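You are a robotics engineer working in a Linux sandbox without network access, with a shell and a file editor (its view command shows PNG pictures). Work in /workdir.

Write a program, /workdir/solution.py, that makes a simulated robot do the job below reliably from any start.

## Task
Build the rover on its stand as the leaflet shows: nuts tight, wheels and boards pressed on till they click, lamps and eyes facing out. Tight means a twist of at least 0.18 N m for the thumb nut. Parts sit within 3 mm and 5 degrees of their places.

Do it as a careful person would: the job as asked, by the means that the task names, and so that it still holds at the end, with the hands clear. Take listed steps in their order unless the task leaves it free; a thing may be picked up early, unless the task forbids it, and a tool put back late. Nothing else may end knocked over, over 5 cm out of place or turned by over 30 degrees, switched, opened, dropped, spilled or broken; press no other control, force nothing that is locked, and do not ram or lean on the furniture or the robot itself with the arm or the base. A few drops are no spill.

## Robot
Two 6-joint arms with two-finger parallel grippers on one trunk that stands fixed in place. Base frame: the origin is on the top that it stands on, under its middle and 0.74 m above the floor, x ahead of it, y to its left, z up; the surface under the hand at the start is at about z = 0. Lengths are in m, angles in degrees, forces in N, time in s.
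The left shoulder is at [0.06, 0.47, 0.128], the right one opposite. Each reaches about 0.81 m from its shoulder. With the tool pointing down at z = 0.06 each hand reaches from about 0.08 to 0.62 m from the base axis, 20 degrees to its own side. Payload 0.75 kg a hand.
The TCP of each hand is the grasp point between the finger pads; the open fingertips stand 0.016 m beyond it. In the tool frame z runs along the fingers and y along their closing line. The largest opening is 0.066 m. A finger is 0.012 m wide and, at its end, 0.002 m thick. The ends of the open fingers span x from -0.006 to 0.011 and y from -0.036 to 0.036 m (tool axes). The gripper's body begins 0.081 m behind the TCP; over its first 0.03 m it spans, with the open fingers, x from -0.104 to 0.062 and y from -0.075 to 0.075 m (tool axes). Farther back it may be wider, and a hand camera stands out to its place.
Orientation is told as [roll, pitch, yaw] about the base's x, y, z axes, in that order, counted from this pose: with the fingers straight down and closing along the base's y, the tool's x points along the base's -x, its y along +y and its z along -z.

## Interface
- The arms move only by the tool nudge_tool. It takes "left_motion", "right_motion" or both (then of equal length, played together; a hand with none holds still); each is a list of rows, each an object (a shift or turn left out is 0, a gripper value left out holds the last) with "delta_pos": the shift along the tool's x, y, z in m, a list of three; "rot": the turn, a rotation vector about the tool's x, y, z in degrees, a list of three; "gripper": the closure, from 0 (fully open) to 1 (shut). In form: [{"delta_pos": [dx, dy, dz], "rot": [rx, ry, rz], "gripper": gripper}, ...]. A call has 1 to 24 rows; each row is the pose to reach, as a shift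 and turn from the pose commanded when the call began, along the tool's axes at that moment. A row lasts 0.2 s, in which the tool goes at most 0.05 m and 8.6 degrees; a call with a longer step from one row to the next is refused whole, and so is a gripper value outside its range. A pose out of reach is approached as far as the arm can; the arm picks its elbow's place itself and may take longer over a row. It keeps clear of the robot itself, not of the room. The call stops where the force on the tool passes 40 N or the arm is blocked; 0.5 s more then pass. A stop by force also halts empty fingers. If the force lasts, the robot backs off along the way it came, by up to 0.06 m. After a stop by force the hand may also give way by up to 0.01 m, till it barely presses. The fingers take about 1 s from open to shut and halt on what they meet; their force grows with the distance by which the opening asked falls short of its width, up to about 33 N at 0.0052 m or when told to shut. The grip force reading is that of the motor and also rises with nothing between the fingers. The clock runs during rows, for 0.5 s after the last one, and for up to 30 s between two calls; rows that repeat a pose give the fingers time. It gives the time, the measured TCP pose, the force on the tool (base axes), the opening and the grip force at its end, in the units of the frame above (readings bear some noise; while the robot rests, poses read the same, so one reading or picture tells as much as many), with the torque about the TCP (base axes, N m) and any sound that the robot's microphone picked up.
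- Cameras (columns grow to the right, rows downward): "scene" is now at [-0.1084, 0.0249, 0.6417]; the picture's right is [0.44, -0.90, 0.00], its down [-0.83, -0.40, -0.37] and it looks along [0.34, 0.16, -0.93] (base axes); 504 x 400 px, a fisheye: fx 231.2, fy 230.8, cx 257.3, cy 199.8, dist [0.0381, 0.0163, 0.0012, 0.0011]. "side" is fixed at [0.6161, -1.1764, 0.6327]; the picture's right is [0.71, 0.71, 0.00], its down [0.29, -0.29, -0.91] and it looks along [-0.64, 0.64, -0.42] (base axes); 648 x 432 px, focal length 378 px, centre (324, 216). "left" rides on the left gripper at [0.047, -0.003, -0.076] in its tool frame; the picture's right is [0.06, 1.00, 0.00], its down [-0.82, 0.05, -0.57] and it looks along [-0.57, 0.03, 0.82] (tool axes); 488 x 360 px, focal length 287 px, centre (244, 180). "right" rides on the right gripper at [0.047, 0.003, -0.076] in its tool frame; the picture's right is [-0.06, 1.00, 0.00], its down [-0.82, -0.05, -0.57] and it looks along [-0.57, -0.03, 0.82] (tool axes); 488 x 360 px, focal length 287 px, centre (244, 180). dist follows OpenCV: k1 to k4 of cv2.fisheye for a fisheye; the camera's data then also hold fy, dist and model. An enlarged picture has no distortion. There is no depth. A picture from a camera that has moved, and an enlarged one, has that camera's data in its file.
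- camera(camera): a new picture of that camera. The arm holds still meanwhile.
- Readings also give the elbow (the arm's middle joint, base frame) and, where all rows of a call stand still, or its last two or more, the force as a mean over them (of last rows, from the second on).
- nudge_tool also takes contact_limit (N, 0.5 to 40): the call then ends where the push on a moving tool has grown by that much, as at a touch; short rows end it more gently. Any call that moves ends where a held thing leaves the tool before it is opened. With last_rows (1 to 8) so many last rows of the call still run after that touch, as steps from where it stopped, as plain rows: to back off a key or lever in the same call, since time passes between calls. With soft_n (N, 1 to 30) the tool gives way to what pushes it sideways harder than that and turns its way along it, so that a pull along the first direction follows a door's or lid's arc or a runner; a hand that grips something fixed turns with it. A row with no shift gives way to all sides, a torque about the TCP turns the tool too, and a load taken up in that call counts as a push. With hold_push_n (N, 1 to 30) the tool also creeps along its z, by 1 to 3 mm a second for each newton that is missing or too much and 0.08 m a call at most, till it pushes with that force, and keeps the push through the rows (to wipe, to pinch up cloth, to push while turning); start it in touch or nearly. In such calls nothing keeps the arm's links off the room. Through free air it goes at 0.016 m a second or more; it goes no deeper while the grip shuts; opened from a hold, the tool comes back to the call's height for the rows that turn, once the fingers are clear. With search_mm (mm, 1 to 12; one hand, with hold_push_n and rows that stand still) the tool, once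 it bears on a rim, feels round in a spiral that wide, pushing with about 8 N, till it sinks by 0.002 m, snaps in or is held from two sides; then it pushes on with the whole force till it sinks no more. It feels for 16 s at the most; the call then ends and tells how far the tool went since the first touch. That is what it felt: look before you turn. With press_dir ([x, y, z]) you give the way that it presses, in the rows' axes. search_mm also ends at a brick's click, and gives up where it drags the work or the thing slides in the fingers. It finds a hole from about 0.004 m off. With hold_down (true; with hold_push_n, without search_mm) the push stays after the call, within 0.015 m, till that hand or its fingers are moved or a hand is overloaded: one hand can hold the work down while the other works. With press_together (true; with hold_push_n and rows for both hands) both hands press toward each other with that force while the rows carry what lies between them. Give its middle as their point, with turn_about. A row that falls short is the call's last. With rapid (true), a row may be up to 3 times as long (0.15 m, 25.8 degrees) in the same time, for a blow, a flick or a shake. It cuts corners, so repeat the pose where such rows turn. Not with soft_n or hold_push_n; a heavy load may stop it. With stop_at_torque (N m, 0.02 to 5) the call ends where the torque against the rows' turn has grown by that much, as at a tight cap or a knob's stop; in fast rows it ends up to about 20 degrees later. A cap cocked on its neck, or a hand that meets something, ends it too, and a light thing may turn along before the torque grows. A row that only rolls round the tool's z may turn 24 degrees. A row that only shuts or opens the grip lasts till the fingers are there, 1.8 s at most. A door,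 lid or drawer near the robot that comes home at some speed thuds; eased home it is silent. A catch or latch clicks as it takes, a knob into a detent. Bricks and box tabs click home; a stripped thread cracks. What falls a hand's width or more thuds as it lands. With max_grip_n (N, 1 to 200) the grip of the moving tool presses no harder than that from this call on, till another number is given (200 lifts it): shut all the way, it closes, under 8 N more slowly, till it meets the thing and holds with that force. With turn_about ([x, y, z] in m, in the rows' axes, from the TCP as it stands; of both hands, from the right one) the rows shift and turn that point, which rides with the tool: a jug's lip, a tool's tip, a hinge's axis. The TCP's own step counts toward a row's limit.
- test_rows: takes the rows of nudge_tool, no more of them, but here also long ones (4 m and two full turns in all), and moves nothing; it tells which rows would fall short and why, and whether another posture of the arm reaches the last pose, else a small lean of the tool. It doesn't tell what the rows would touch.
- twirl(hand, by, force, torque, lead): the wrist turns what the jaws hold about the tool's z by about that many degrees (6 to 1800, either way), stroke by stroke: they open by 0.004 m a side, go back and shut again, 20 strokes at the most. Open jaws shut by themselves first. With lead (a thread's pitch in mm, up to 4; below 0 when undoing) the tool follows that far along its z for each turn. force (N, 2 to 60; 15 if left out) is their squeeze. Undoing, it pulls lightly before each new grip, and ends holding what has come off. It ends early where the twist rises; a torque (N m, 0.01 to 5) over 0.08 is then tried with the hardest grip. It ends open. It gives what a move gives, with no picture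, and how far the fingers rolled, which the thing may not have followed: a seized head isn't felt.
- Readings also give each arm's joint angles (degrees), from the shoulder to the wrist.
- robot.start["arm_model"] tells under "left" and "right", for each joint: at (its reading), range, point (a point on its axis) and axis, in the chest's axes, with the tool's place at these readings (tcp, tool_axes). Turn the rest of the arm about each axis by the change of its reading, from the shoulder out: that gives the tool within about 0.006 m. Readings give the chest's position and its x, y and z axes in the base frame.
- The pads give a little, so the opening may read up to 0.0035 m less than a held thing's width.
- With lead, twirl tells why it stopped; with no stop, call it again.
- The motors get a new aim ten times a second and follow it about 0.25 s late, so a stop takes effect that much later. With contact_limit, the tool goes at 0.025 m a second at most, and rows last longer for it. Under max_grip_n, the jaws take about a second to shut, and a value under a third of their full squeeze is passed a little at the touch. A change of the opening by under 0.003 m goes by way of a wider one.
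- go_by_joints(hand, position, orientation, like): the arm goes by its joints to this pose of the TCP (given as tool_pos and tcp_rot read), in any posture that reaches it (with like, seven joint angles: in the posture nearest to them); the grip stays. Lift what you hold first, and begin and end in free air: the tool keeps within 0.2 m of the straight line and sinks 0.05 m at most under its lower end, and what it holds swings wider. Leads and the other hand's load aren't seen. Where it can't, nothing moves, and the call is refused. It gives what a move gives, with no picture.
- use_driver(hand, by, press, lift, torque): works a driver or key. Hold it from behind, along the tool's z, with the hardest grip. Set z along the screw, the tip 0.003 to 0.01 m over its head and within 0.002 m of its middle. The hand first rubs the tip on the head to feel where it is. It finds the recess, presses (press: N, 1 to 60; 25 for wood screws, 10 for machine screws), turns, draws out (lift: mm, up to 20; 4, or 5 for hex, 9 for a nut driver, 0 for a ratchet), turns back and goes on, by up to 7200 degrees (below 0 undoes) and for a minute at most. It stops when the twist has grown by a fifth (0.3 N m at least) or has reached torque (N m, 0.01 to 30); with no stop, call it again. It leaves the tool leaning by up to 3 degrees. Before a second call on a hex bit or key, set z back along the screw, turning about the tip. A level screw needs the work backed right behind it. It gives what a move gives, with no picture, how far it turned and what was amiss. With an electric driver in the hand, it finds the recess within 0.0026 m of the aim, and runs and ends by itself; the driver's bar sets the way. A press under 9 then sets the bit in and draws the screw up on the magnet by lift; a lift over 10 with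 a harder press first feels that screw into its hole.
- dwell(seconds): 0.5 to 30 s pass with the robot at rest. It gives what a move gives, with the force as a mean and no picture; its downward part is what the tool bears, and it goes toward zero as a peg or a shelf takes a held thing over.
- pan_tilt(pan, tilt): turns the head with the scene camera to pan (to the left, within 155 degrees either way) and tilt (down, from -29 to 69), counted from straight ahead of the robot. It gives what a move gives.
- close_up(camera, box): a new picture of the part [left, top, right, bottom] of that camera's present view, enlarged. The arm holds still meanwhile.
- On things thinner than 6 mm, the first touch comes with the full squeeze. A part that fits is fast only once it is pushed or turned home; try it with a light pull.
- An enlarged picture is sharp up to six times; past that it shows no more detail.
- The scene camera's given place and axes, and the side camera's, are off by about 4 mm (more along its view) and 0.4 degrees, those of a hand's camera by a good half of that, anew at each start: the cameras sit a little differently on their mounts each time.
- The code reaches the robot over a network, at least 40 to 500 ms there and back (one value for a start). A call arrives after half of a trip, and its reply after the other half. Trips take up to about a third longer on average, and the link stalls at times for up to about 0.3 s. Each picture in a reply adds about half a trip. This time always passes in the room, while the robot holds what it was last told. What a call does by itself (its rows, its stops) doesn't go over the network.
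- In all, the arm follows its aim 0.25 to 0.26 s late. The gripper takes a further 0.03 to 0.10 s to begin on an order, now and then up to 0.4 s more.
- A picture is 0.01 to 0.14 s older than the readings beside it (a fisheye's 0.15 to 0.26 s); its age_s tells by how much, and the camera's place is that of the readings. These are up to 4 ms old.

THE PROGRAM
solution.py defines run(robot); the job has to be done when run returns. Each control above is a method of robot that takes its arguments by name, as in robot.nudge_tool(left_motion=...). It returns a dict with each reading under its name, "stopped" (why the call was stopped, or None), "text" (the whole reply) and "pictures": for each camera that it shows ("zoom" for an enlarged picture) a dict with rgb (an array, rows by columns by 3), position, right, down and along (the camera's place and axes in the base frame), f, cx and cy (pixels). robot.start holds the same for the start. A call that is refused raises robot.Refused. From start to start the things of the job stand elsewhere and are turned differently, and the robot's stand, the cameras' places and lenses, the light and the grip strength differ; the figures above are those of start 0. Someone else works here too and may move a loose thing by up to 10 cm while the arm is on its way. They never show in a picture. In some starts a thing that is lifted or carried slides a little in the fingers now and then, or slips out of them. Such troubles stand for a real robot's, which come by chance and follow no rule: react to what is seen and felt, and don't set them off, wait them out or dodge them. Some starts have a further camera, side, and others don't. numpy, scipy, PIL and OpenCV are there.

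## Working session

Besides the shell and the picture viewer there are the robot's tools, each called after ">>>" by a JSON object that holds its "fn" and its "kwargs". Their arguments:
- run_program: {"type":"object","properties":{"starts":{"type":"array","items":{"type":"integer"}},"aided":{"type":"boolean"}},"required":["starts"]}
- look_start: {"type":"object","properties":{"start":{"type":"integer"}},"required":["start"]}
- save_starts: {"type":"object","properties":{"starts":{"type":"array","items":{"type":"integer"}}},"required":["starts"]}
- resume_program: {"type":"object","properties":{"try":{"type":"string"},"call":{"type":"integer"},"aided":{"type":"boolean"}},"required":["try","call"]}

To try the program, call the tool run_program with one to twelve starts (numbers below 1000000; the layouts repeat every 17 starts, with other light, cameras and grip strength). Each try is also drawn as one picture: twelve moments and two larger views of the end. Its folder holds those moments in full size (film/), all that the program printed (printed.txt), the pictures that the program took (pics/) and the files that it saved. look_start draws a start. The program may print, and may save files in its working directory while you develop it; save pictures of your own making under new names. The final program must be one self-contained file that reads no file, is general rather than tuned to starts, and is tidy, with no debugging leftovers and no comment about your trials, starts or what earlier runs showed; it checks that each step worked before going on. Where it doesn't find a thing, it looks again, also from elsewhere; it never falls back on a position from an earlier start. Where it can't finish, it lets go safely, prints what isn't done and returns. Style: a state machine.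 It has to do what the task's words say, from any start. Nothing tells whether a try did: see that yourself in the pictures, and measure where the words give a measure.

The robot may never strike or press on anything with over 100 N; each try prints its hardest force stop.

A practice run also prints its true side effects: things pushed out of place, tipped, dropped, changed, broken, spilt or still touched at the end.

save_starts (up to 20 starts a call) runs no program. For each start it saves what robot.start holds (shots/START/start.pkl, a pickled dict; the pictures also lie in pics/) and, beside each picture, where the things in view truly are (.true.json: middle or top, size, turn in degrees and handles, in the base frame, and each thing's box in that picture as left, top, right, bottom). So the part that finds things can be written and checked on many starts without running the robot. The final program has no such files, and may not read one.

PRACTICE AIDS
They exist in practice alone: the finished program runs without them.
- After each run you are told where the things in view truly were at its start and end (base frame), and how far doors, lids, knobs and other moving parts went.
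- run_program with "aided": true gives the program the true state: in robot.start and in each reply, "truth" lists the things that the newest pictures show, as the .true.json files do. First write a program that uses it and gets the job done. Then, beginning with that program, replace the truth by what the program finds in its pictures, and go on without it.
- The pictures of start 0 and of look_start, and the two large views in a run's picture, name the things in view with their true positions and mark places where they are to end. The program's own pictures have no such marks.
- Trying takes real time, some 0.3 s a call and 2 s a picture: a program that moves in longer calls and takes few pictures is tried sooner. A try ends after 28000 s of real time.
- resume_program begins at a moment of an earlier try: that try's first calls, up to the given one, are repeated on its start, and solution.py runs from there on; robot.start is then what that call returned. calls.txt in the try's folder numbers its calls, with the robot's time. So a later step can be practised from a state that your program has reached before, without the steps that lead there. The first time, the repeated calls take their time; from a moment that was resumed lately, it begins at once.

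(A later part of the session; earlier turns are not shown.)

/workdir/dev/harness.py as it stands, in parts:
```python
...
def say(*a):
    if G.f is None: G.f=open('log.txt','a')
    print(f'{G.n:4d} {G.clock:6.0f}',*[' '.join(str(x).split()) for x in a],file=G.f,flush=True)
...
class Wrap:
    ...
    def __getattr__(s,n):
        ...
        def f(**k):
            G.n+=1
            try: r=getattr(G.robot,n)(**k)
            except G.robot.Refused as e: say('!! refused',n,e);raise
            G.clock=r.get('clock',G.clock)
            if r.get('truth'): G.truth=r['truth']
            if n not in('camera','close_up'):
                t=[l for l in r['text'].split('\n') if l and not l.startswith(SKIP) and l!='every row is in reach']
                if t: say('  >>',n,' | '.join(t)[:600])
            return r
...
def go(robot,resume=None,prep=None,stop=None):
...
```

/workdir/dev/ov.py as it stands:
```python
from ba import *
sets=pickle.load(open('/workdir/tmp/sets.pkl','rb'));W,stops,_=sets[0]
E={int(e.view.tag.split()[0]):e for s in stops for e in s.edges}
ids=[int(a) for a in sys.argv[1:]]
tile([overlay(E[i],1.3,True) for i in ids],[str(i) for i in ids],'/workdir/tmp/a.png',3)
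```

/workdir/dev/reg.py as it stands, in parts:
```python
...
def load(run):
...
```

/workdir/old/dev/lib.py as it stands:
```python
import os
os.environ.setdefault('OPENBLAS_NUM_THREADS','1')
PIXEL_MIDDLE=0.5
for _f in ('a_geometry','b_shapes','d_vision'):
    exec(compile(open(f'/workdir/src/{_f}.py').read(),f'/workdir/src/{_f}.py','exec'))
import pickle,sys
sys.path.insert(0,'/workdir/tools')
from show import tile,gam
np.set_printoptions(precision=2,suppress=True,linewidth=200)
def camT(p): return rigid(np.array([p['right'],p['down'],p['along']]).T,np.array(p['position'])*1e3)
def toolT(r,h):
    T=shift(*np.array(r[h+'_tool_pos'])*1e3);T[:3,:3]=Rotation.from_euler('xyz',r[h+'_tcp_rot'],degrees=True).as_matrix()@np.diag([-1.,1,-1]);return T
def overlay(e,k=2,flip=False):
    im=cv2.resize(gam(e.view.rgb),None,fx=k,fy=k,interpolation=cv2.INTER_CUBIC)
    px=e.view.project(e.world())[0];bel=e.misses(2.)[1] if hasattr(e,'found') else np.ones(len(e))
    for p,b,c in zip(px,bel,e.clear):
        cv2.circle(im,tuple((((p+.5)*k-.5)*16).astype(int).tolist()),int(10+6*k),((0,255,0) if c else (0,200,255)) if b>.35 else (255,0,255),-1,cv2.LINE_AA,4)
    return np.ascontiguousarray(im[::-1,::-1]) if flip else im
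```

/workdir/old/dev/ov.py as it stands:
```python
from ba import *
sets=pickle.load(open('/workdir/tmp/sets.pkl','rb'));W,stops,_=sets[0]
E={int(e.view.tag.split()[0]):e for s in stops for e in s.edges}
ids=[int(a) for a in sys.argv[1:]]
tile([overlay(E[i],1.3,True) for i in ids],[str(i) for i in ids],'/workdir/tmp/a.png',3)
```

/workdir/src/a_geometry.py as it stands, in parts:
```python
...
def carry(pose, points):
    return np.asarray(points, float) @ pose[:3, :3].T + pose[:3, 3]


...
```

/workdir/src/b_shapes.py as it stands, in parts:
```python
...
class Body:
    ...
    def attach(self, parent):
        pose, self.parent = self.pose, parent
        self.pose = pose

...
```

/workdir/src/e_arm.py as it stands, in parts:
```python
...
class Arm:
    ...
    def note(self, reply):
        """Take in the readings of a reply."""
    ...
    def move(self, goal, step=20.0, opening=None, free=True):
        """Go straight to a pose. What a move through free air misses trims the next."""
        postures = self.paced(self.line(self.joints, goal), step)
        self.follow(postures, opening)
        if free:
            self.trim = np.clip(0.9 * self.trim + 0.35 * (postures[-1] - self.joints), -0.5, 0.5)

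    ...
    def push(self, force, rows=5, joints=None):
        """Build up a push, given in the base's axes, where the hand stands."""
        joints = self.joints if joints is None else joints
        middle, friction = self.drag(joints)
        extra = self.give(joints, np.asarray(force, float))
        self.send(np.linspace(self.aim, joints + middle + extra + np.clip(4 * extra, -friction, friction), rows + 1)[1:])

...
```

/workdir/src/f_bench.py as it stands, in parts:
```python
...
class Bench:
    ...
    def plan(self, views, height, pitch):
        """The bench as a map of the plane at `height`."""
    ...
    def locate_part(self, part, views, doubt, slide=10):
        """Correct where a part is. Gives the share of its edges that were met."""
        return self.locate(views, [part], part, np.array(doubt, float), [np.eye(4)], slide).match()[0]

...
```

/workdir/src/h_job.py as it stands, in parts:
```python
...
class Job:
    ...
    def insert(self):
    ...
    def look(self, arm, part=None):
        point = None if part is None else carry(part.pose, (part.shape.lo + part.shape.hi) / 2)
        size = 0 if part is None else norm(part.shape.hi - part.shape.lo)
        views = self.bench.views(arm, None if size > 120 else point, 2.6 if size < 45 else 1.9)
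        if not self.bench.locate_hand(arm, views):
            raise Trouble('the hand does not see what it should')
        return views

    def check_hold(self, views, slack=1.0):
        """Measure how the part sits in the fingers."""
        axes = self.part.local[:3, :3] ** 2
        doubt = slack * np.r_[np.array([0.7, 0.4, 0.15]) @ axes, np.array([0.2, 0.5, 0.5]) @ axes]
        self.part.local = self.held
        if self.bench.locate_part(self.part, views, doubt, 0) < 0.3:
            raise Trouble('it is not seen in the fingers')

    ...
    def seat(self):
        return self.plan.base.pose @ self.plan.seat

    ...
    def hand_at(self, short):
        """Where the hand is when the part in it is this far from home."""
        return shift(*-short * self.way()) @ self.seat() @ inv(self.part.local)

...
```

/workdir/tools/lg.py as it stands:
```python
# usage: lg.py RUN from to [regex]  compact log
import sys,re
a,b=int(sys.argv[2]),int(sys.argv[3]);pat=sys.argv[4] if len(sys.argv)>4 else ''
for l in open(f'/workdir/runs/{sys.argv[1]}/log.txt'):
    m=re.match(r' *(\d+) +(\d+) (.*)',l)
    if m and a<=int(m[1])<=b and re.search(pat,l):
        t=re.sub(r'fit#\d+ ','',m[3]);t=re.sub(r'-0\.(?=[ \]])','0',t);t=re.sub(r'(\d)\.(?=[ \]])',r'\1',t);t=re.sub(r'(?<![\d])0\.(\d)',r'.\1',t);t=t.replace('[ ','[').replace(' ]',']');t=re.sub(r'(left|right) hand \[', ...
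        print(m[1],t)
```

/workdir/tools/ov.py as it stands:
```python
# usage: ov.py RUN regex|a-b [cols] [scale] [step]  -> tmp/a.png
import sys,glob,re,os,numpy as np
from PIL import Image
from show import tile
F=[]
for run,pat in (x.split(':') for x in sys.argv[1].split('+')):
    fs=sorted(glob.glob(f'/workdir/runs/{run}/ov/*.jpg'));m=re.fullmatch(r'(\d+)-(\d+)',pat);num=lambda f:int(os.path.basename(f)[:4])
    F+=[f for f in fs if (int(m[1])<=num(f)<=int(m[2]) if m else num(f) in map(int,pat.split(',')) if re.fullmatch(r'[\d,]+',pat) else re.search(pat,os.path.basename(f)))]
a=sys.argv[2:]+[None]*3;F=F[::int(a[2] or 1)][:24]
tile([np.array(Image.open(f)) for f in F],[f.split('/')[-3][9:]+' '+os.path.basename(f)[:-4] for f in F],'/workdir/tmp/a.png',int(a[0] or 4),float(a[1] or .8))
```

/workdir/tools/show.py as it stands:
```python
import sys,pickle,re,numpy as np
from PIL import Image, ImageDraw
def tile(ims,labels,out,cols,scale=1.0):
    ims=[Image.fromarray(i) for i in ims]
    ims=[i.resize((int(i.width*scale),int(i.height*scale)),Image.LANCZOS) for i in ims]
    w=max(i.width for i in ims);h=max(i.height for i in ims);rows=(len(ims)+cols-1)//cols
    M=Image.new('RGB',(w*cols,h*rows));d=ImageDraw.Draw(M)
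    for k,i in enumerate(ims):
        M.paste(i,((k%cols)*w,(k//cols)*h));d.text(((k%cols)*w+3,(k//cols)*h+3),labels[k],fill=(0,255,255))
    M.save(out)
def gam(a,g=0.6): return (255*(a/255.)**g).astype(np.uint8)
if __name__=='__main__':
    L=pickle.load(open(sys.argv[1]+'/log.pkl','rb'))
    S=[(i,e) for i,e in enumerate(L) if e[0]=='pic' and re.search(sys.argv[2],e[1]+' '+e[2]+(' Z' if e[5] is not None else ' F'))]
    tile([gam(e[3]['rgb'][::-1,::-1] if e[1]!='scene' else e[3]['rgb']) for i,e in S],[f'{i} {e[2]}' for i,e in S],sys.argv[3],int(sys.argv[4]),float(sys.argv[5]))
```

View /workdir/tmp/a.png

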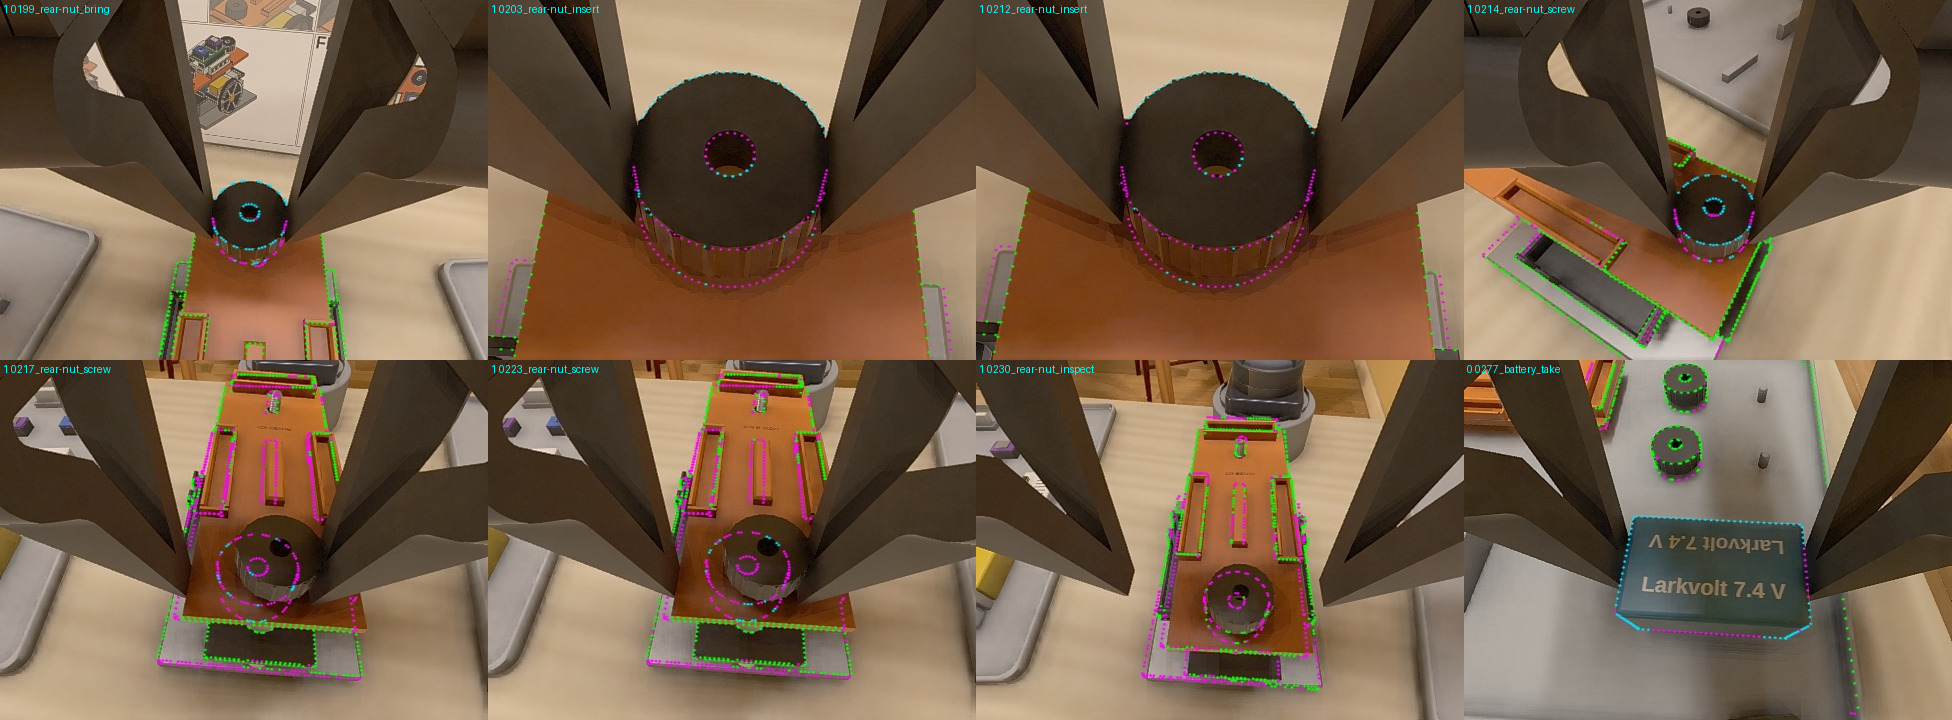

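```bash
cd /workdir && python3 tools/lg.py 012_start2 30 400 '==|>>|!!' | grep -v -E 'choose|inspect|release|take|bring'; n=$(grep '== insert computer' runs/012_start2/log.txt | awk '{print $1}'); python3 tools/lg.py 012_start2 $n 305 | awk '/== insert/{p=1} /== release/{p=0} p||/grip/' | grep -v ' H\[' | sed -E 's/\[[^]]*\] m /m /' | cut -c1-110
```

```text
37 == insert chassis 
54 == approach rear spacer yaw 4>11 tilt 0 w 15.9 final True
68 == insert rear spacer 
86 == approach front spacer yaw 4>11 tilt 0 w 15.9 final True
99 == insert front spacer 
118 == approach deck yaw 4>11 tilt 0 w 59.8 final True
128 == insert deck 
144 == approach computer yaw -3>10 tilt 0 w 29.6 final True
157 == insert computer 
167 >> nudge_tool heard: snap
169 == press computer 
177 == approach green board yaw -3>11 tilt 0 w 29.6 final True
190 == insert green board 
197 >> nudge_tool heard: snap
199 == press green board 
207 == approach purple board yaw -3>11 tilt 0 w 21.7 final True
223 == insert purple board 
229 >> nudge_tool heard: snap
231 == press purple board 
239 == approach blue board yaw -3>11 tilt 0 w 21.7 final True
252 == insert blue board 
262 >> nudge_tool heard: snap
264 == press blue board 
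272 == approach left light bar yaw -3>-80 tilt 0 w 51.6 final True
285 == insert left light bar 
305 >> test_rows right hand would fall short: row 2 (row 2: the arm would meet the robot's body; short by .04 m and .0 degrees; no clear posture reaches the last pose from here; it does with the tool turned by [-15.0, 1.0, -3.0] degrees about the base axes)
306 >> test_rows right hand would fall short: row 1, 2 (row 1: joint 6 at its end (1 is at the shoulder); short by .335 m and 88.0 degrees; no clear posture reaches the last pose from here; it does with the tool turned by [-11.0, -10.0, -2.0] degrees about the base axes)
307 >> test_rows right hand would fall short: row 2 (row 2: the arm would meet the robot's body; short by .04 m and .0 degrees; no clear posture reaches the last pose from here; it does with the tool turned by [-14.0, 1.0, -5.0] degrees about the base axes)
308 >> test_rows right hand would fall short: row 1, 2 (row 1: joint 6 at its end (1 is at the shoulder); short by .337 m and 89.0 degrees; no clear posture reaches the last pose from here; it does with the tool turned by [-1.0, -15.0, .0] degrees about the base axes)
309 >> test_rows right hand would fall short: row 2 (row 2: the arm would meet the robot's body; short by .037 m and .0 degrees; no clear posture reaches the last pose from here; it does with the tool turned by [-13.0, 1.0, -8.0] degrees about the base axes)
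310 >> test_rows right hand would fall short: row 1, 2 (row 1: joint 6 at its end (1 is at the shoulder); short by .341 m and 91.0 degrees; no clear posture reaches the last pose from here; it does with the tool turned by [-1.0, -15.0, .0] degrees about the base axes)
311 >> test_rows right hand would fall short: row 2 (row 2: the arm would meet the robot's body; short by .042 m and .0 degrees; no clear posture reaches the last pose from here; it does with the tool turned by [-15.0, 1.0, .0] degrees about the base axes)
312 >> test_rows right hand would fall short: row 2 (row 2: the arm would meet the robot's body; short by .045 m and .0 degrees; no clear posture reaches the last pose from here; it does with the tool turned by [-15.0, 1.0, 3.0] degrees about the base axes)
313 >> test_rows right hand would fall short: row 2 (row 2: the arm would meet the robot's body; short by .04 m and .0 degrees; no clear posture reaches the last pose from here; it does with the tool turned by [-15.0, 1.0, -3.0] degrees about the base axes)
314 >> test_rows right hand would fall short: row 1, 2 (row 1: joint 6 at its end (1 is at the shoulder); short by .331 m and 87.0 degrees; no clear posture reaches the last pose from here; it does with the tool turned by [-11.0, -10.0, .0] degrees about the base axes)
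315 >> test_rows right hand would fall short: row 2 (row 2: the arm would meet the robot's body; short by .05 m and .0 degrees; no clear posture reaches the last pose from here; it does with the tool turned by [-14.0, 1.0, 5.0] degrees about the base axes)
316 >> test_rows right hand would fall short: row 2 (row 2: the arm would meet the robot's body; short by .04 m and .0 degrees; no clear posture reaches the last pose from here; it does with the tool turned by [-14.0, 1.0, -5.0] degrees about the base axes)
317 == approach right light bar yaw 87>87 tilt 0 w 6.3 final False
332 == insert right light bar 
347 == approach right light bar yaw -3>101 tilt 10 w 51.6 final True
361 == insert right light bar 
376 >> test_rows right hand would fall short: row 2 (row 2: the arm would meet the robot's body; short by .055 m and .0 degrees; no clear posture reaches the last pose from here; it does with the tool turned by [-30.0, 2.0, .0] degrees about the base axes)
377 >> test_rows right hand would fall short: row 2 (row 2: the arm would meet the robot's body; short by .05 m and .0 degrees; no clear posture reaches the last pose from here; it does with the tool turned by [-29.0, 2.0, 5.0] degrees about the base axes)
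378 >> test_rows right hand would fall short: row 2 (row 2: the arm would meet the robot's body; short by .061 m and .0 degrees; no clear posture reaches the last pose from here; it does with the tool turned by [-29.0, 2.0, -5.0] degrees about the base axes)
379 >> test_rows right hand would fall short: row 2 (row 2: the arm would meet the robot's body; short by .058 m and .0 degrees; no clear posture reaches the last pose from here; it does with the tool turned by [-23.0, -19.0, .0] degrees about the base axes)
380 >> test_rows right hand would fall short: row 2 (row 2: the arm would meet the robot's body; short by .046 m and .0 degrees; no clear posture reaches the last pose from here; it does with the tool turned by [-14.0, 1.0, 5.0] degrees about the base axes)
381 >> test_rows right hand would fall short: row 1, 2 (row 1: the arm would meet the robot's body; short by .004 m and 1.0 degrees; no clear posture reaches the last pose from here; it does with the tool turned by [-28.0, 2.0, -10.0] degrees about the base axes)
382 == approach range finder yaw 87>100 tilt 0 w 8 final True
389 !! Trouble('the fingers closed to 14.1 mm')
157 == insert computer 
158 mv z85 [.6 -.6 -1.6 -.3 -.1 .1] F [1 4 3]
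160 computer m .87/471 | seat [.6 -.7 8.2 -.3 .1 .1] hold [-.5 -.1 1 -.1 .2 -.2]
161 mv z83 [-1 -.1 -1.9 -.2 .1 0] F [3 9 -1]
162 mv z83 [-.5 -.3 .7 -.2 0 0] F [0 0 -6]
163 mv z83 [0 .9 .7 .1 -.2 0] F [3 15 0]
164 mv z83 [-1.8 .3 0 .1 .2 .1] F [3 9 -2]
165 mv z83 [-.7 -.3 .6 .1 .2 .1] F [-1 1 0]
166 mv z83 [-.2 -.2 .2 .1 .1 .1] F [-2 -8 1]
167 >> nudge_tool heard: snap
167 mv z72 [.7 .2 4.3 .2 -.2 .1] F [1 6 14]
169 computer m .85/471 | seat [.4 .2 1.3 .5 .3 .1] hold [-.5 -.1 1 0 .5 -.1]
169 == press computer 
171 grip 36.6 -> 37.1 .1 went [.2 .3 0 .1 -.1 0]
184 grip 0 -> 29.2 33.0 went [-.1 .1 -.5 -.1 -.2 -.2]
190 == insert green board 
191 mv z92 [1.5 -.6 -.5 -.2 .1 -.3] F [3 8 2]
193 green board m .71/394 | seat [1 -.2 7.7 -.2 -.7 .1] hold [1.3 0 -.5 0 .5 .3]
194 mv z90 [-.9 0 -1.7 .1 0 .2] F [1 3 1]
195 mv z90 [-.7 -.4 -1.2 0 0 0] F [-4 -12 -2]
196 mv z90 [-.1 .1 -1.3 -.1 -.1 0] F [-3 -13 -3]
197 >> nudge_tool heard: snap
197 mv z81 [-.3 1.2 3.6 -.1 .1 .1] F [0 3 11]
199 green board m .68/400 | seat [-.1 .7 1.2 0 1.1 -.3] hold [1.4 .2 -.2 0 1.4 -.1]
199 == press green board 
201 grip 36.6 -> 36.2 .1 went [0 .3 1.2 0 0 0]
217 grip 0 -> 21.4 32.7 went [.1 .4 -.4 .3 0 -.1]
223 == insert purple board 
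224 mv z102 [.3 -.6 -4.6 -.3 .2 -.2] F [3 6 4]
226 purple board m .73/244 | seat [-.1 -.5 4 -.5 .6 -.3] hold [.3 0 1 0 .5 0]
227 mv z100 [-.1 0 -3.4 -.3 .4 0] F [4 10 -1]
228 mv z100 [.1 .2 -.4 -.1 .1 -.1] F [5 17 1]
229 >> nudge_tool heard: snap
229 mv z90 [-.2 .2 3.3 .4 -.1 -.1] F [0 0 3]
231 purple board m .86/242 | seat [-.1 0 .3 .4 -.2 0] hold [.4 0 .9 0 .4 -.1]
231 == press purple board 
233 grip 28.7 -> 28.4 .1 went [-.1 0 .1 0 0 0]
246 grip 0 -> 21.2 33.2 went [.1 -1.1 -1.3 0 0 0]
252 == insert blue board 
253 mv z102 [-.1 .5 -.6 0 .1 .2] F [0 2 4]
255 blue board m .78/227 | seat [-.3 .6 8.3 .1 .1 .4] hold [.4 -.1 .8 0 -.1 .1]
256 mv z100 [.1 -.7 -.3 -.3 0 0] F [1 3 3]
257 mv z100 [-.6 -.9 -2.1 -.2 .2 0] F [1 3 0]
258 mv z100 [.3 -.8 -.9 -.3 -.1 0] F [1 1 -5]
259 mv z100 [.5 -.3 .1 -.1 -.1 0] F [0 2 -2]
260 mv z100 [.5 -.2 .6 0 -.1 0] F [1 3 -2]
261 mv z100 [-.2 1.1 1 .3 0 -.2] F [0 2 -1]
262 >> nudge_tool heard: snap
262 mv z90 [-.2 .3 2.9 .3 0 -.1] F [-2 -7 5]
264 blue board m .84/226 | seat [0 .1 .2 .5 0 0] hold [.5 -.1 .8 0 -.1 .1]
264 == press blue board 
266 grip 28.7 -> 28.4 .0 went [0 .1 .2 0 0 0]
279 grip 0 -> 50.8 33.4 went [0 -.7 -1.2 -.3 0 0]
285 == insert left light bar 
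286 mv z85 [1.5 -.2 -4.8 -.4 -.6 -.1] F [-3 -14 -1]
288 left light bar m .98/299 | seat [1 -.2 4.1 -.5 -.9 -.1] hold [.6 0 .6 0 -.4 0]
289 mv z83 [.8 .1 -.4 0 -.2 -.1] F [5 16 1]
290 mv z83 [-.6 .4 1.4 .2 .4 .1] F [4 14 0]
291 mv z83 [.6 -.4 -.3 0 -.1 .1] F [-3 -13 -2]
292 mv z83 [.7 -.4 -.3 0 -.2 .1] F [-3 -14 -2]
293 mv z83 [0 -.8 -.6 -.2 -.1 -.1] F [-3 -12 -1]
294 mv z83 [-.4 -.6 -.5 -.2 0 -.1] F [1 2 0]
295 mv z74 [-.4 -.1 2.1 .2 .1 0] F [-1 -4 4]
297 left light bar m .81/252 | seat [0 .1 -.4 .3 .2 .1] hold [.7 0 .7 0 -.6 0]
299 grip 58.6 -> 59.1 .2 went [-.1 0 .3 0 0 0]
```

```bash
cd /workdir && python3 - <<'E'
import pickle
L=pickle.load(open('runs/008_start0/log.pkl','rb'))
seen=set()
for n,k,r,t in L:
    if n not in seen and n!='start':
        seen.add(n);print(n,list(r.keys()),repr(r['text'][:300]))
m=L[0][2]['arm_model'];print(m['left']['range'],m['right']['range'])
E
ls runs/012_start0; sed -n 170,182p runs/012_start0/calls.txt; python3 tools/ov.py '012_start0:170,171,178,179,191,197,198,153' 4 1
```

```text
pan_tilt ['stopped', 'text', 'clock', 'left_tool_pos', 'left_tcp_rot', 'left_ft_force', 'left_wrist_torque', 'left_gripper_width', 'left_finger_force', 'left_joint angles', 'left_elbow', 'right_tool_pos', 'right_tcp_rot', 'right_ft_force', 'right_wrist_torque', 'right_gripper_width', 'right_finger_force', 'right_joint angles', 'right_elbow', 'chest position', 'chest axes', 'head pan, tilt', 'truth', 'pictures'] 'clock: 1.5\nleft_tool_pos: [0.3956, 0.4695, 0.2034]\nleft_tcp_rot: [0.1, 0.8, 0.0]\nleft_ft_force: [1.6, 0.7, 1.0]\nleft_wrist_torque: [0.01, 0.22, -0.02]\nleft_gripper_width: 0.066\nleft_finger_force: 0.0\nleft_joint angles: [0.2, -3.8, 0.0, 99.2, -0.1, 85.4, 0.1]\nleft_elbow: [0.0975, 0.4714, 0.4331]\nrigh'
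camera ['stopped', 'text', 'taken', 'truth', 'pictures'] 'taken'
close_up ['stopped', 'text', '3.11 times; it has an f, cx and cy of its own', 'truth', 'pictures'] '3.11 times; it has an f, cx and cy of its own'
go_by_joints ['stopped', 'text', 'clock', 'left_tool_pos', 'left_tcp_rot', 'left_ft_force', 'left_wrist_torque', 'left_gripper_width', 'left_finger_force', 'left_joint angles', 'left_elbow', 'right_tool_pos', 'right_tcp_rot', 'right_ft_force', 'right_wrist_torque', 'right_gripper_width', 'right_finger_force', 'right_joint angles', 'right_elbow', 'chest position', 'chest axes', 'head pan, tilt', 'truth', 'pictures'] 'clock: 3.6\nleft_tool_pos: [0.3955, 0.4693, 0.2021]\nleft_tcp_rot: [0.1, 1.0, 0.0]\nleft_ft_force: [1.1, 0.1, 2.9]\nleft_wrist_torque: [0.02, -0.09, -0.01]\nleft_gripper_width: 0.066\nleft_finger_force: 0.0\nleft_joint angles: [0.2, -3.6, 0.0, 99.2, -0.1, 85.4, 0.1]\nleft_elbow: [0.1022, 0.4691, 0.4335]\nrig'
nudge_tool ['stopped', 'text', 'clock', 'left_tool_pos', 'left_tcp_rot', 'left_ft_force', 'left_wrist_torque', 'left_gripper_width', 'left_finger_force', 'left_joint angles', 'left_elbow', 'right_tool_pos', 'right_tcp_rot', 'right_ft_force', 'right_wrist_torque', 'right_gripper_width', 'right_finger_force', 'right_joint angles', 'right_elbow', "left joints allow a turn about the tool's z of", 'chest position', 'chest axes', 'head pan, tilt', 'truth', 'pictures'] 'clock: 9.2\nleft_tool_pos: [0.1738, 0.2207, 0.1412]\nleft_tcp_rot: [0.3, 0.2, -0.1]\nleft_ft_force: [-1.5, 4.9, -1.0]\nleft_wrist_torque: [0.18, 0.16, 0.02]\nleft_gripper_width: 0.066\nleft_finger_force: 0.1\nleft_joint angles: [65.4, -13.1, 0.0, 121.1, 0.1, 72.3, 65.2]\nleft_elbow: [0.0562, 0.4791, 0.4335]'
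[[-175.0, 175.0], [-104.0, 70.0], [0.0, 0.0], [2.0, 178.0], [-175.0, 175.0], [-105.0, 126.0], [-175.0, 175.0]] [[-175.0, 175.0], [-104.0, 70.0], [0.0, 0.0], [2.0, 178.0], [-175.0, 175.0], [-105.0, 126.0], [-175.0, 175.0]]
calls.txt
ck
film
film.png
log.txt
ov
pics
printed.txt
raw
solution.py
170 209.0 s camera
171 209.3 s close_up
172 210.7 s nudge_tool
173 211.8 s nudge_tool
174 212.9 s nudge_tool
175 213.8 s nudge_tool
176 214.7 s nudge_tool
177 217.0 s nudge_tool
178 217.2 s camera
179 217.5 s close_up
180 218.9 s nudge_tool
181 219.1 s camera
182 219.4 s close_up
```

View /workdir/tmp/a.png

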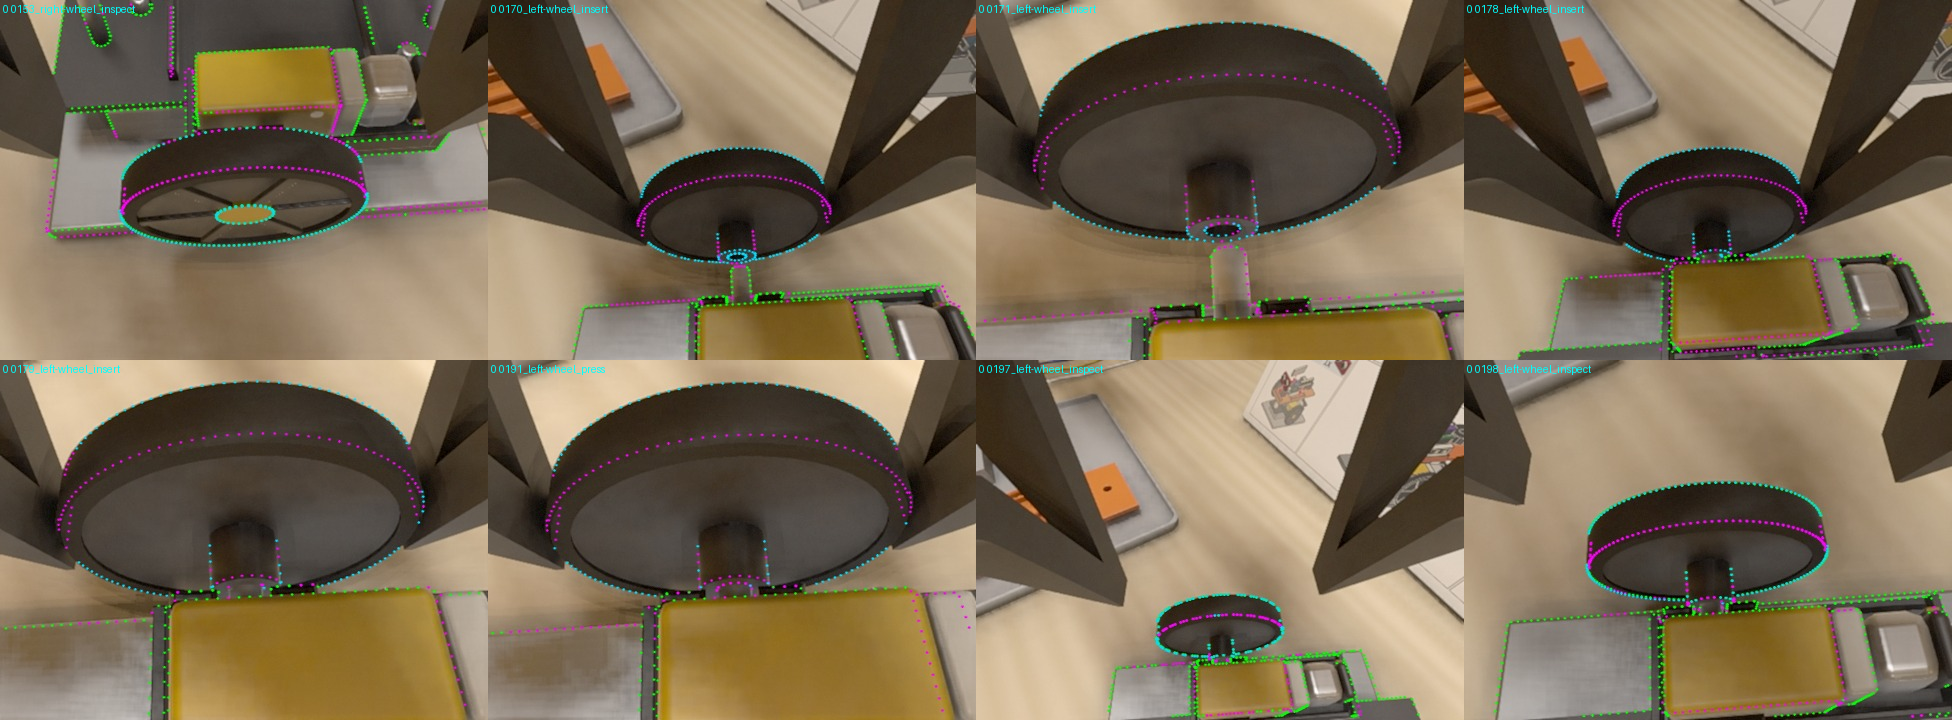

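```bash
cd /workdir && sed -i "s/            if n not in('camera','close_up'):/            if n not in('camera','close_up','test_rows') or 'heard' in r['text']:/" dev/harness.py && cat > solution.py <<'E'
import sys,os
sys.path.insert(0,'/workdir/dev')
import harness
from harness import *
def prep(J):
    a=J.arm
    for s in (3,6,1,-2,-4):
        a.move(J.hand_at(s),1.5,free=False);J.check_hold(J.look(a,J.part))
    J.state=None
def run(robot): harness.go(robot,resume='/workdir/runs/012_start0/ck/0179.pkl',prep=prep)
E
```

```text
(no output)
```

>>> {"fn": "resume_program", "kwargs": {"try": "012_start0", "call": 179}}

```text
start 0: the program ran to its end; ended at 228 s after 15 calls; force stops 0; side effects: kit wheel0 is still touched; picture: runs/013_start0/film.png
truly, at the start (base frame, m): build stand middle [0.198, -0.036, 0.02], turned -124.0 degrees; rover chassis middle [0.183, 0.283, 0.04], turned -98.0 degrees; battery pack middle [0.044, 0.32, 0.019], turned -98.0 degrees; rover deck middle [0.167, 0.181, 0.019], turned -98.0 degrees; range finder middle [0.074, -0.323, 0.018], turned -92.0 degrees; drive motor middle [0.234, -0.275, 0.015], turned -2.0 degrees; deck spacer middle [0.009, 0.246, 0.021], turned -98.0 degrees; light bar middle [0.03, -0.221, 0.013], turned 178.0 degrees; drive motor middle [0.236, -0.213, 0.015], turned -2.0 degrees; deck spacer middle [0.002, 0.195, 0.021], turned -98.0 degrees; light bar middle [0.027, -0.311, 0.013], turned 178.0 degrees; drive wheel middle [0.141, -0.341, 0.034], turned -2.0 degrees; drive wheel middle [0.231, -0.345, 0.034], turned -2.0 degrees; thumb nut middle [0.057, 0.239, 0.011], turned -98.0 degrees; thumb nut middle [0.049, 0.188, 0.011], turned -98.0 degrees; computer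 module middle [0.148, -0.201, 0.012], turned -92.0 degrees
truly, at the end (base frame, m): build stand middle [0.198, -0.036, 0.02], turned -124.0 degrees; rover chassis middle [0.201, -0.039, 0.049], turned -124.0 degrees; battery pack middle [0.044, 0.32, 0.019], turned -98.0 degrees; rover deck middle [0.167, 0.181, 0.019], turned -98.0 degrees; range finder middle [0.073, -0.323, 0.018], turned -92.0 degrees; drive motor middle [0.227, -0.013, 0.046], turned -35.0 degrees; deck spacer middle [0.009, 0.246, 0.021], turned -98.0 degrees; light bar middle [0.029, -0.221, 0.013], turned 178.0 degrees; drive motor middle [0.185, -0.072, 0.045], turned -34.0 degrees; deck spacer middle [0.002, 0.195, 0.021], turned -98.0 degrees; light bar middle [0.026, -0.311, 0.013], turned 178.0 degrees; drive wheel middle [0.219, 0.013, 0.046], turned -35.0 degrees; drive wheel middle [0.158, -0.074, 0.045], turned -34.0 degrees; thumb nut middle [0.057, 0.239, 0.011], turned -98.0 degrees; thumb nut middle [0.049, 0.188, 0.011], turned -98.0 degrees; computer module middle [0.148, -0.201, 0.012], turned -92.0 degrees
real 23 left 14
```

```bash
cd /workdir && python3 tools/lg.py 013_start0 0 400 | cut -c1-130; python3 tools/ov.py '013_start0:182,185,188,194' 4 1
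```

```text
180 mv z38 [-1.8 .4 -.3 -.2 .3 0] F [-5 -15 -1]
182 H[-1.2 -.1 .3 -.1 0 -.4] m .71/279 
182 left wheel [-.1 -.3 .2 0 0 -.1] m .92/180 | seat [.3 -.5 -.1 .2 .2 -.2] hold [0 -.1 .5 0 .1 -.1]
183 >> nudge_tool heard: pop
183 mv z38 [-2.3 .1 -.3 -.2 .2 -.2] F [-5 -12 1]
185 H[.7 -.1 .2 -.1 0 -.1] m .72/221 
185 left wheel [-.1 -.4 .2 -.1 0 0] m .92/210 | seat [.1 -4.2 -.2 .1 .2 -.1] hold [0 -.1 .6 0 0 0]
186 mv z38 [.3 0 -.1 .1 0 0] F [6 17 0]
188 H[-.3 -.2 .2 0 .4 .1] m .74/279 
188 left wheel [-.1 -.3 .2 0 0 -.1] m .92/180 | seat [-.1 -1 0 .2 -.1 0] hold [0 -.1 .5 0 .1 -.1]
189 >> nudge_tool heard: snap
189 mv z38 [1.2 -.3 .5 -.1 0 0] F [6 16 -1]
191 H[.8 .2 -.5 0 .4 .1] m .74/280 
191 left wheel [-.1 -.3 .2 0 0 -.1] m .91/175 | seat [-.2 .3 .3 .1 .1 0] hold [-.1 -.1 .5 0 .1 -.1]
192 mv z38 [3.6 -.3 .9 .1 -.6 0] F [8 21 -2]
194 H[.2 .2 0 -.1 .3 .1] m .75/275 
194 left wheel [-.1 -.3 .2 0 0 -.1] m .91/177 | seat [-.2 .3 .9 -.5 0 .1] hold [0 -.1 .5 0 0 -.1]
194 == None left wheel 
```

View /workdir/tmp/a.png

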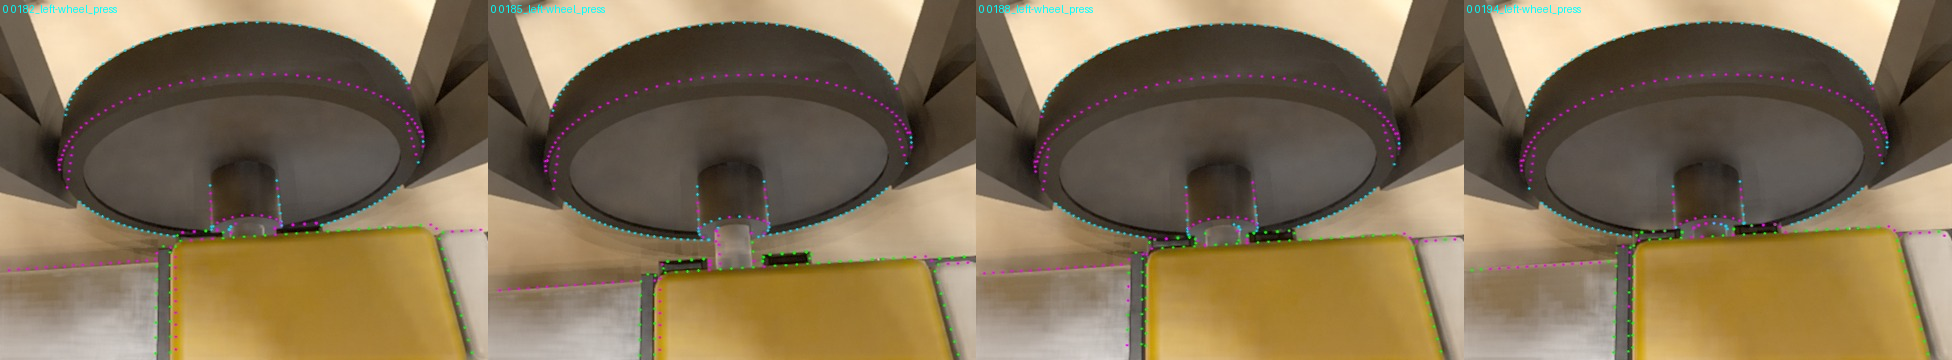

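```bash
cd /workdir
cat >> src/e_arm.py <<'E'

    def roll(self, angle, pace=23.0, opening=None, **options):
        """Turn the wrist alone, clockwise as seen along the fingers, after setting the opening."""
        rows = [] if opening is None else [{'gripper': 1 - opening / self.OPEN}]
        rows += [{'rot': [0, 0, part]} for part in np.linspace(0, angle, 2 + int(abs(angle) / pace))[1:].tolist()]
        self.note(self.robot.nudge_tool(**{self.side + '_motion': rows}, **options))
        self.aim = self.aim - np.eye(6)[5] * angle * dot(self.chain.axes[5], self.chain.hand[:3, 2])
E
cat > solution.py <<'E'
import sys,os
sys.path.insert(0,'/workdir/dev')
import harness
from harness import *
def prep(J):
    a=J.arm;P=J.part
    P.attach(J.plan.base)
    def tell(t):
        ax=carry(inv(J.seat())@a.hand.pose,[2.9,0,0])
        say(t,'q6',a.joints[5].round(1),'lag',(a.aim-a.joints).round(2),'axis',ax.round(1),'T',a.reply['left_wrist_torque'],'F',a.reply['left_ft_force'],round(a.opening,1),a.reply['left_finger_force'])
    tell('start');say(dot(a.chain.axes[5], a.chain.hand[:3, 2]))
    a.push([0,0,-2]);tell('eased')
    q=a.joints[5]
    a.roll(120,opening=0,max_grip_n=10);tell('first')
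    for i in range(12):
        a.roll(-180,opening=36);tell('back')
        a.roll(180,opening=0,max_grip_n=10);tell('fwd')
        if i%3==2:
            a.roll(-120,opening=40);J.bench.locate_part(P,J.look(a,P),[.1,.1,3,.1,.1,.1]);a.roll(120)
        if abs(a.reply['left_wrist_torque'][2])>.15: break
    J.state=None
def run(robot): harness.go(robot,resume='/workdir/runs/012_start1/ck/0212.pkl',prep=prep)
E
```

```text
(no output)
```

>>> {"fn": "resume_program", "kwargs": {"try": "012_start1", "call": 212}}

```text
start 1: the program crashed; ended at 320 s after 41 calls; force stops 0; side effects: none; picture: runs/014_start1/film.png
truly, at the start (base frame, m): build stand middle [0.176, -0.01, 0.02], turned -86.0 degrees; rover chassis middle [0.186, 0.279, 0.04], turned -99.0 degrees; battery pack middle [0.047, 0.317, 0.019], turned -99.0 degrees; rover deck middle [0.168, 0.177, 0.019], turned -99.0 degrees; range finder middle [0.077, -0.324, 0.018], turned -81.0 degrees; drive motor middle [0.226, -0.247, 0.015], turned 9.0 degrees; deck spacer middle [0.011, 0.244, 0.021], turned -99.0 degrees; light bar middle [0.015, -0.232, 0.013], turned -171.0 degrees; drive motor middle [0.216, -0.186, 0.015], turned 9.0 degrees; deck spacer middle [0.003, 0.192, 0.021], turned -99.0 degrees; light bar middle [0.029, -0.321, 0.013], turned -171.0 degrees; drive wheel middle [0.147, -0.33, 0.034], turned 9.0 degrees; drive wheel middle [0.236, -0.316, 0.034], turned 9.0 degrees; thumb nut middle [0.059, 0.236, 0.011], turned -99.0 degrees; thumb nut middle [0.051, 0.185, 0.011], turned -99.0 degrees; computer module middle [0.128, -0.19, 0.012], turned -81.0 degrees
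truly, at the end (base frame, m): build stand middle [0.176, -0.01, 0.02], turned -86.0 degrees; rover chassis middle [0.179, -0.01, 0.049], turned -87.0 degrees; battery pack middle [0.176, -0.01, 0.049], turned -87.0 degrees; rover deck middle [0.169, -0.011, 0.073], turned -87.0 degrees; range finder middle [0.077, -0.324, 0.018], turned -81.0 degrees; drive motor middle [0.226, -0.247, 0.015], turned 9.0 degrees; light bar middle [0.015, -0.232, 0.013], turned -171.0 degrees; drive motor middle [0.216, -0.186, 0.015], turned 9.0 degrees; light bar middle [0.029, -0.321, 0.013], turned -171.0 degrees; drive wheel middle [0.147, -0.33, 0.034], turned 9.0 degrees; drive wheel middle [0.236, -0.316, 0.034], turned 9.0 degrees; thumb nut middle [0.059, 0.237, 0.011], turned -99.0 degrees; thumb nut middle [0.23, -0.007, 0.079], turned -120.0 degrees; computer module middle [0.128, -0.19, 0.012], turned -81.0 degrees; driver shield middle [0.138, -0.256, 0.012], turned -81.0 degrees; tilt module middle [0.058, -0.197, 0.01], turned -81.0 degrees
Traceback (most recent call last):
  File "solution.py", line 22, in run
    def run(robot): harness.go(robot,resume='/workdir/runs/012_start1/ck/0212.pkl',prep=prep)
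                    ~~~~~~~~~~^^^^^^^^^^^^^^^^^^^^^^^^^^^^^^^^^^^^^^^^^^^^^^^^^^^^^^^^^^^^^^^
  File "/workdir/dev/harness.py", line 83, in go
    if prep: prep(J)
             ~~~~^^^
  File "solution.py", line 19, in prep
    a.roll(-120,opening=40);J.bench.locate_part(P,J.look(a,P),[.1,.1,3,.1,.1,.1]);a.roll(120)
                                                  ~~~~~~^^^^^
  File "/workdir/src/h_job.py", line 212, in look
    raise Trouble('the hand does not see what it should')
lib.Trouble: the hand does not see what it should
```

```bash
cd /workdir && python3 tools/lg.py 014_start1 0 400 | cut -c1-150; python3 tools/ov.py '014_start1:.' 4 1
```

```text
212 start q6 71.4 lag [-.12 .07 0 -.07 -.4 -.04] axis [.6 .5 14.1] T [.35, .07, -.01] F [-.2, -.7, 10.4] 24.5 29.0
212 .9999996804306769
213 push [0 0 -2] went [0 0 0 -.1 0 0] F [4 -11 10]
213 eased q6 71.4 lag [-.03 -.39 -.06 0 .2 -.09] axis [.6 .5 14] T [.29, .07, .01] F [4.5, -11.3, 9.8] 24.6 28.9
214 first q6 -48.1 lag [-.12 -.44 -.07 -.02 .02 -.58] axis [.1 .4 13.5] T [-.02, -.01, .02] F [1.5, -4.7, 3.8] 25.0 9.9
215 back q6 131.1 lag [-.11 -.65 -.45 .2 .03 .2] axis [-.4 2.8 9.7] T [.18, -.01, .02] F [-1.8, 2.6, -.5] 35.8 .1
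216 fwd q6 -47.8 lag [-.2 -.67 -.36 .11 .19 -.89] axis [-.4 1.2 10] T [-.1, -.03, .05] F [-.9, 1.0, 1.0] 24.9 7.9
217 back q6 131.1 lag [-.17 -.7 -.33 .17 -.18 .23] axis [-1.1 2.8 10] T [-.16, -.13, -.01] F [-4.4, 12.4, -1.3] 36.0 .1
218 fwd q6 -48.4 lag [-.2 -.72 -.29 -.09 .24 -.27] axis [-.9 .5 9.9] T [-.26, .01, .04] F [-.5, -.1, -.7] 24.6 8.0
219 back q6 130.9 lag [-.06 -.77 -.26 .02 .12 .39] axis [-.4 1.7 9.6] T [.14, .16, .04] F [.3, -2.3, 1.6] 35.6 .1
220 fwd q6 -48.0 lag [-.18 -.76 -.29 .03 .21 -.67] axis [-.4 .8 9.6] T [-.3, -.06, .09] F [-1.7, 2.5, -1.1] 23.3 8.6
223 H[.8 -.6 .6 .3 -.1 .3] m .62/295 
223 rear nut [0 .1 -.6 0 0 0] m .60/163 | seat [.5 .6 5.6 -.3 -.1 -.1]
225 back q6 131.1 lag [-.09 -.78 -.58 .1 .01 .22] axis [-.2 3.7 8.4] T [.21, -.03, .01] F [-.5, .0, .6] 36.0 .0
226 fwd q6 -48.0 lag [-.09 -.85 -.26 .03 -.11 -.72] axis [-.4 1.7 9.4] T [-.2, -.15, .05] F [-3.7, 11.0, .7] 23.6 8.6
227 back q6 130.9 lag [-.07 -.93 -.27 .13 -.09 .43] axis [.3 2.9 8.6] T [-.16, -.1, .0] F [-.8, 4.4, -1.3] 36.6 .1
228 fwd q6 -48.0 lag [-.13 -.89 -.26 .03 .07 -.69] axis [-.5 1.1 9] T [.13, -.03, .06] F [3.1, -8.8, 1.7] 23.2 8.8
229 back q6 131.0 lag [-.08 -.92 -.54 .01 .2 .33] axis [-.3 2.9 7.4] T [.15, -.04, .02] F [.6, -5.8, 1.7] 36.3 .0
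230 fwd q6 -48.3 lag [-.11 -.89 -.45 0 .01 -.38] axis [-.8 2.2 8.1] T [.04, -.05, .03] F [-.6, -.7, -.6] 23.3 8.5
233 H[1.1 -.1 .4 .1 -.1 .1] m .57/295 
233 rear nut [.1 -.1 -.9 0 0 0] m .59/167 | seat [.6 .5 4.7 -.3 -.1 -.1]
235 back q6 130.7 lag [-.01 -.92 -.36 0 .11 .62] axis [.8 3 8.6] T [-.18, -.09, -.01] F [-1.3, 2.1, .3] 35.5 .2
236 fwd q6 -48.0 lag [-.09 -.93 -.25 .04 -.02 -.68] axis [-.6 .8 9.1] T [-.28, -.11, .03] F [-3.7, 7.4, -.7] 23.4 8.6
237 back q6 130.9 lag [-.09 -.92 -.26 .13 -.04 .42] axis [.5 3.1 9.1] T [-.14, -.16, -.04] F [-1.3, 4.5, -1.2] 36.3 .1
238 fwd q6 -48.0 lag [-.1 -.94 -.26 .04 -.01 -.68] axis [-.6 .9 8.9] T [.15, -.09, .01] F [.3, -.1, .2] 23.4 8.4
239 back q6 130.7 lag [-.06 -.93 -.37 .1 .01 .59] axis [.7 3.5 8.4] T [-.18, -.19, -.06] F [.3, -1.2, -.8] 36.5 .0
240 fwd q6 -48.0 lag [-.11 -.91 -.18 .03 -.14 -.68] axis [-.8 .9 9.6] T [.12, -.07, .02] F [-.8, .2, -.4] 23.6 7.8
243 H[.7 -.6 0 .2 -.1 0] m .55/302 
243 rear nut [0 0 -.7 0 0 0] m .52/163 | seat [.6 .5 4 -.3 -.1 -.1]
245 back q6 130.8 lag [-.05 -.93 -.38 .21 -.02 .53] axis [1.5 3.9 8.5] T [-.15, -.15, .0] F [-2.1, 3.1, -1.4] 35.8 .0
246 fwd q6 -48.0 lag [-.12 -.92 -.18 .03 -.13 -.69] axis [-1.3 .7 9.5] T [.15, -.1, -.01] F [.5, -.5, .4] 23.2 8.0
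247 back q6 130.8 lag [-.14 -.93 -.27 .12 -.03 .55] axis [.6 3.1 9] T [.16, -.04, -.02] F [.7, -3.2, .7] 36.5 .0
248 fwd q6 -48.2 lag [-.05 -.92 -.23 .01 -.17 -.5] axis [-1 1.2 9.3] T [-.19, -.18, .0] F [-3.3, 8.4, -.3] 23.5 8.3
249 back q6 131.0 lag [-.09 -.9 -.46 .09 .17 .32] axis [.9 3.3 8.3] T [-.13, -.16, -.01] F [-1.6, 5.8, -1.7] 36.2 .0
250 fwd q6 -48.2 lag [.49 -.94 -.35 .33 -.19 -.51] axis [4.6 3.5 8.4] T [.24, .23, .05] F [2.7, -3.6, 2.6] 17.8 7.8
253 H[-.9 .9 -.8 0 0 -.2] m .47/296 
```

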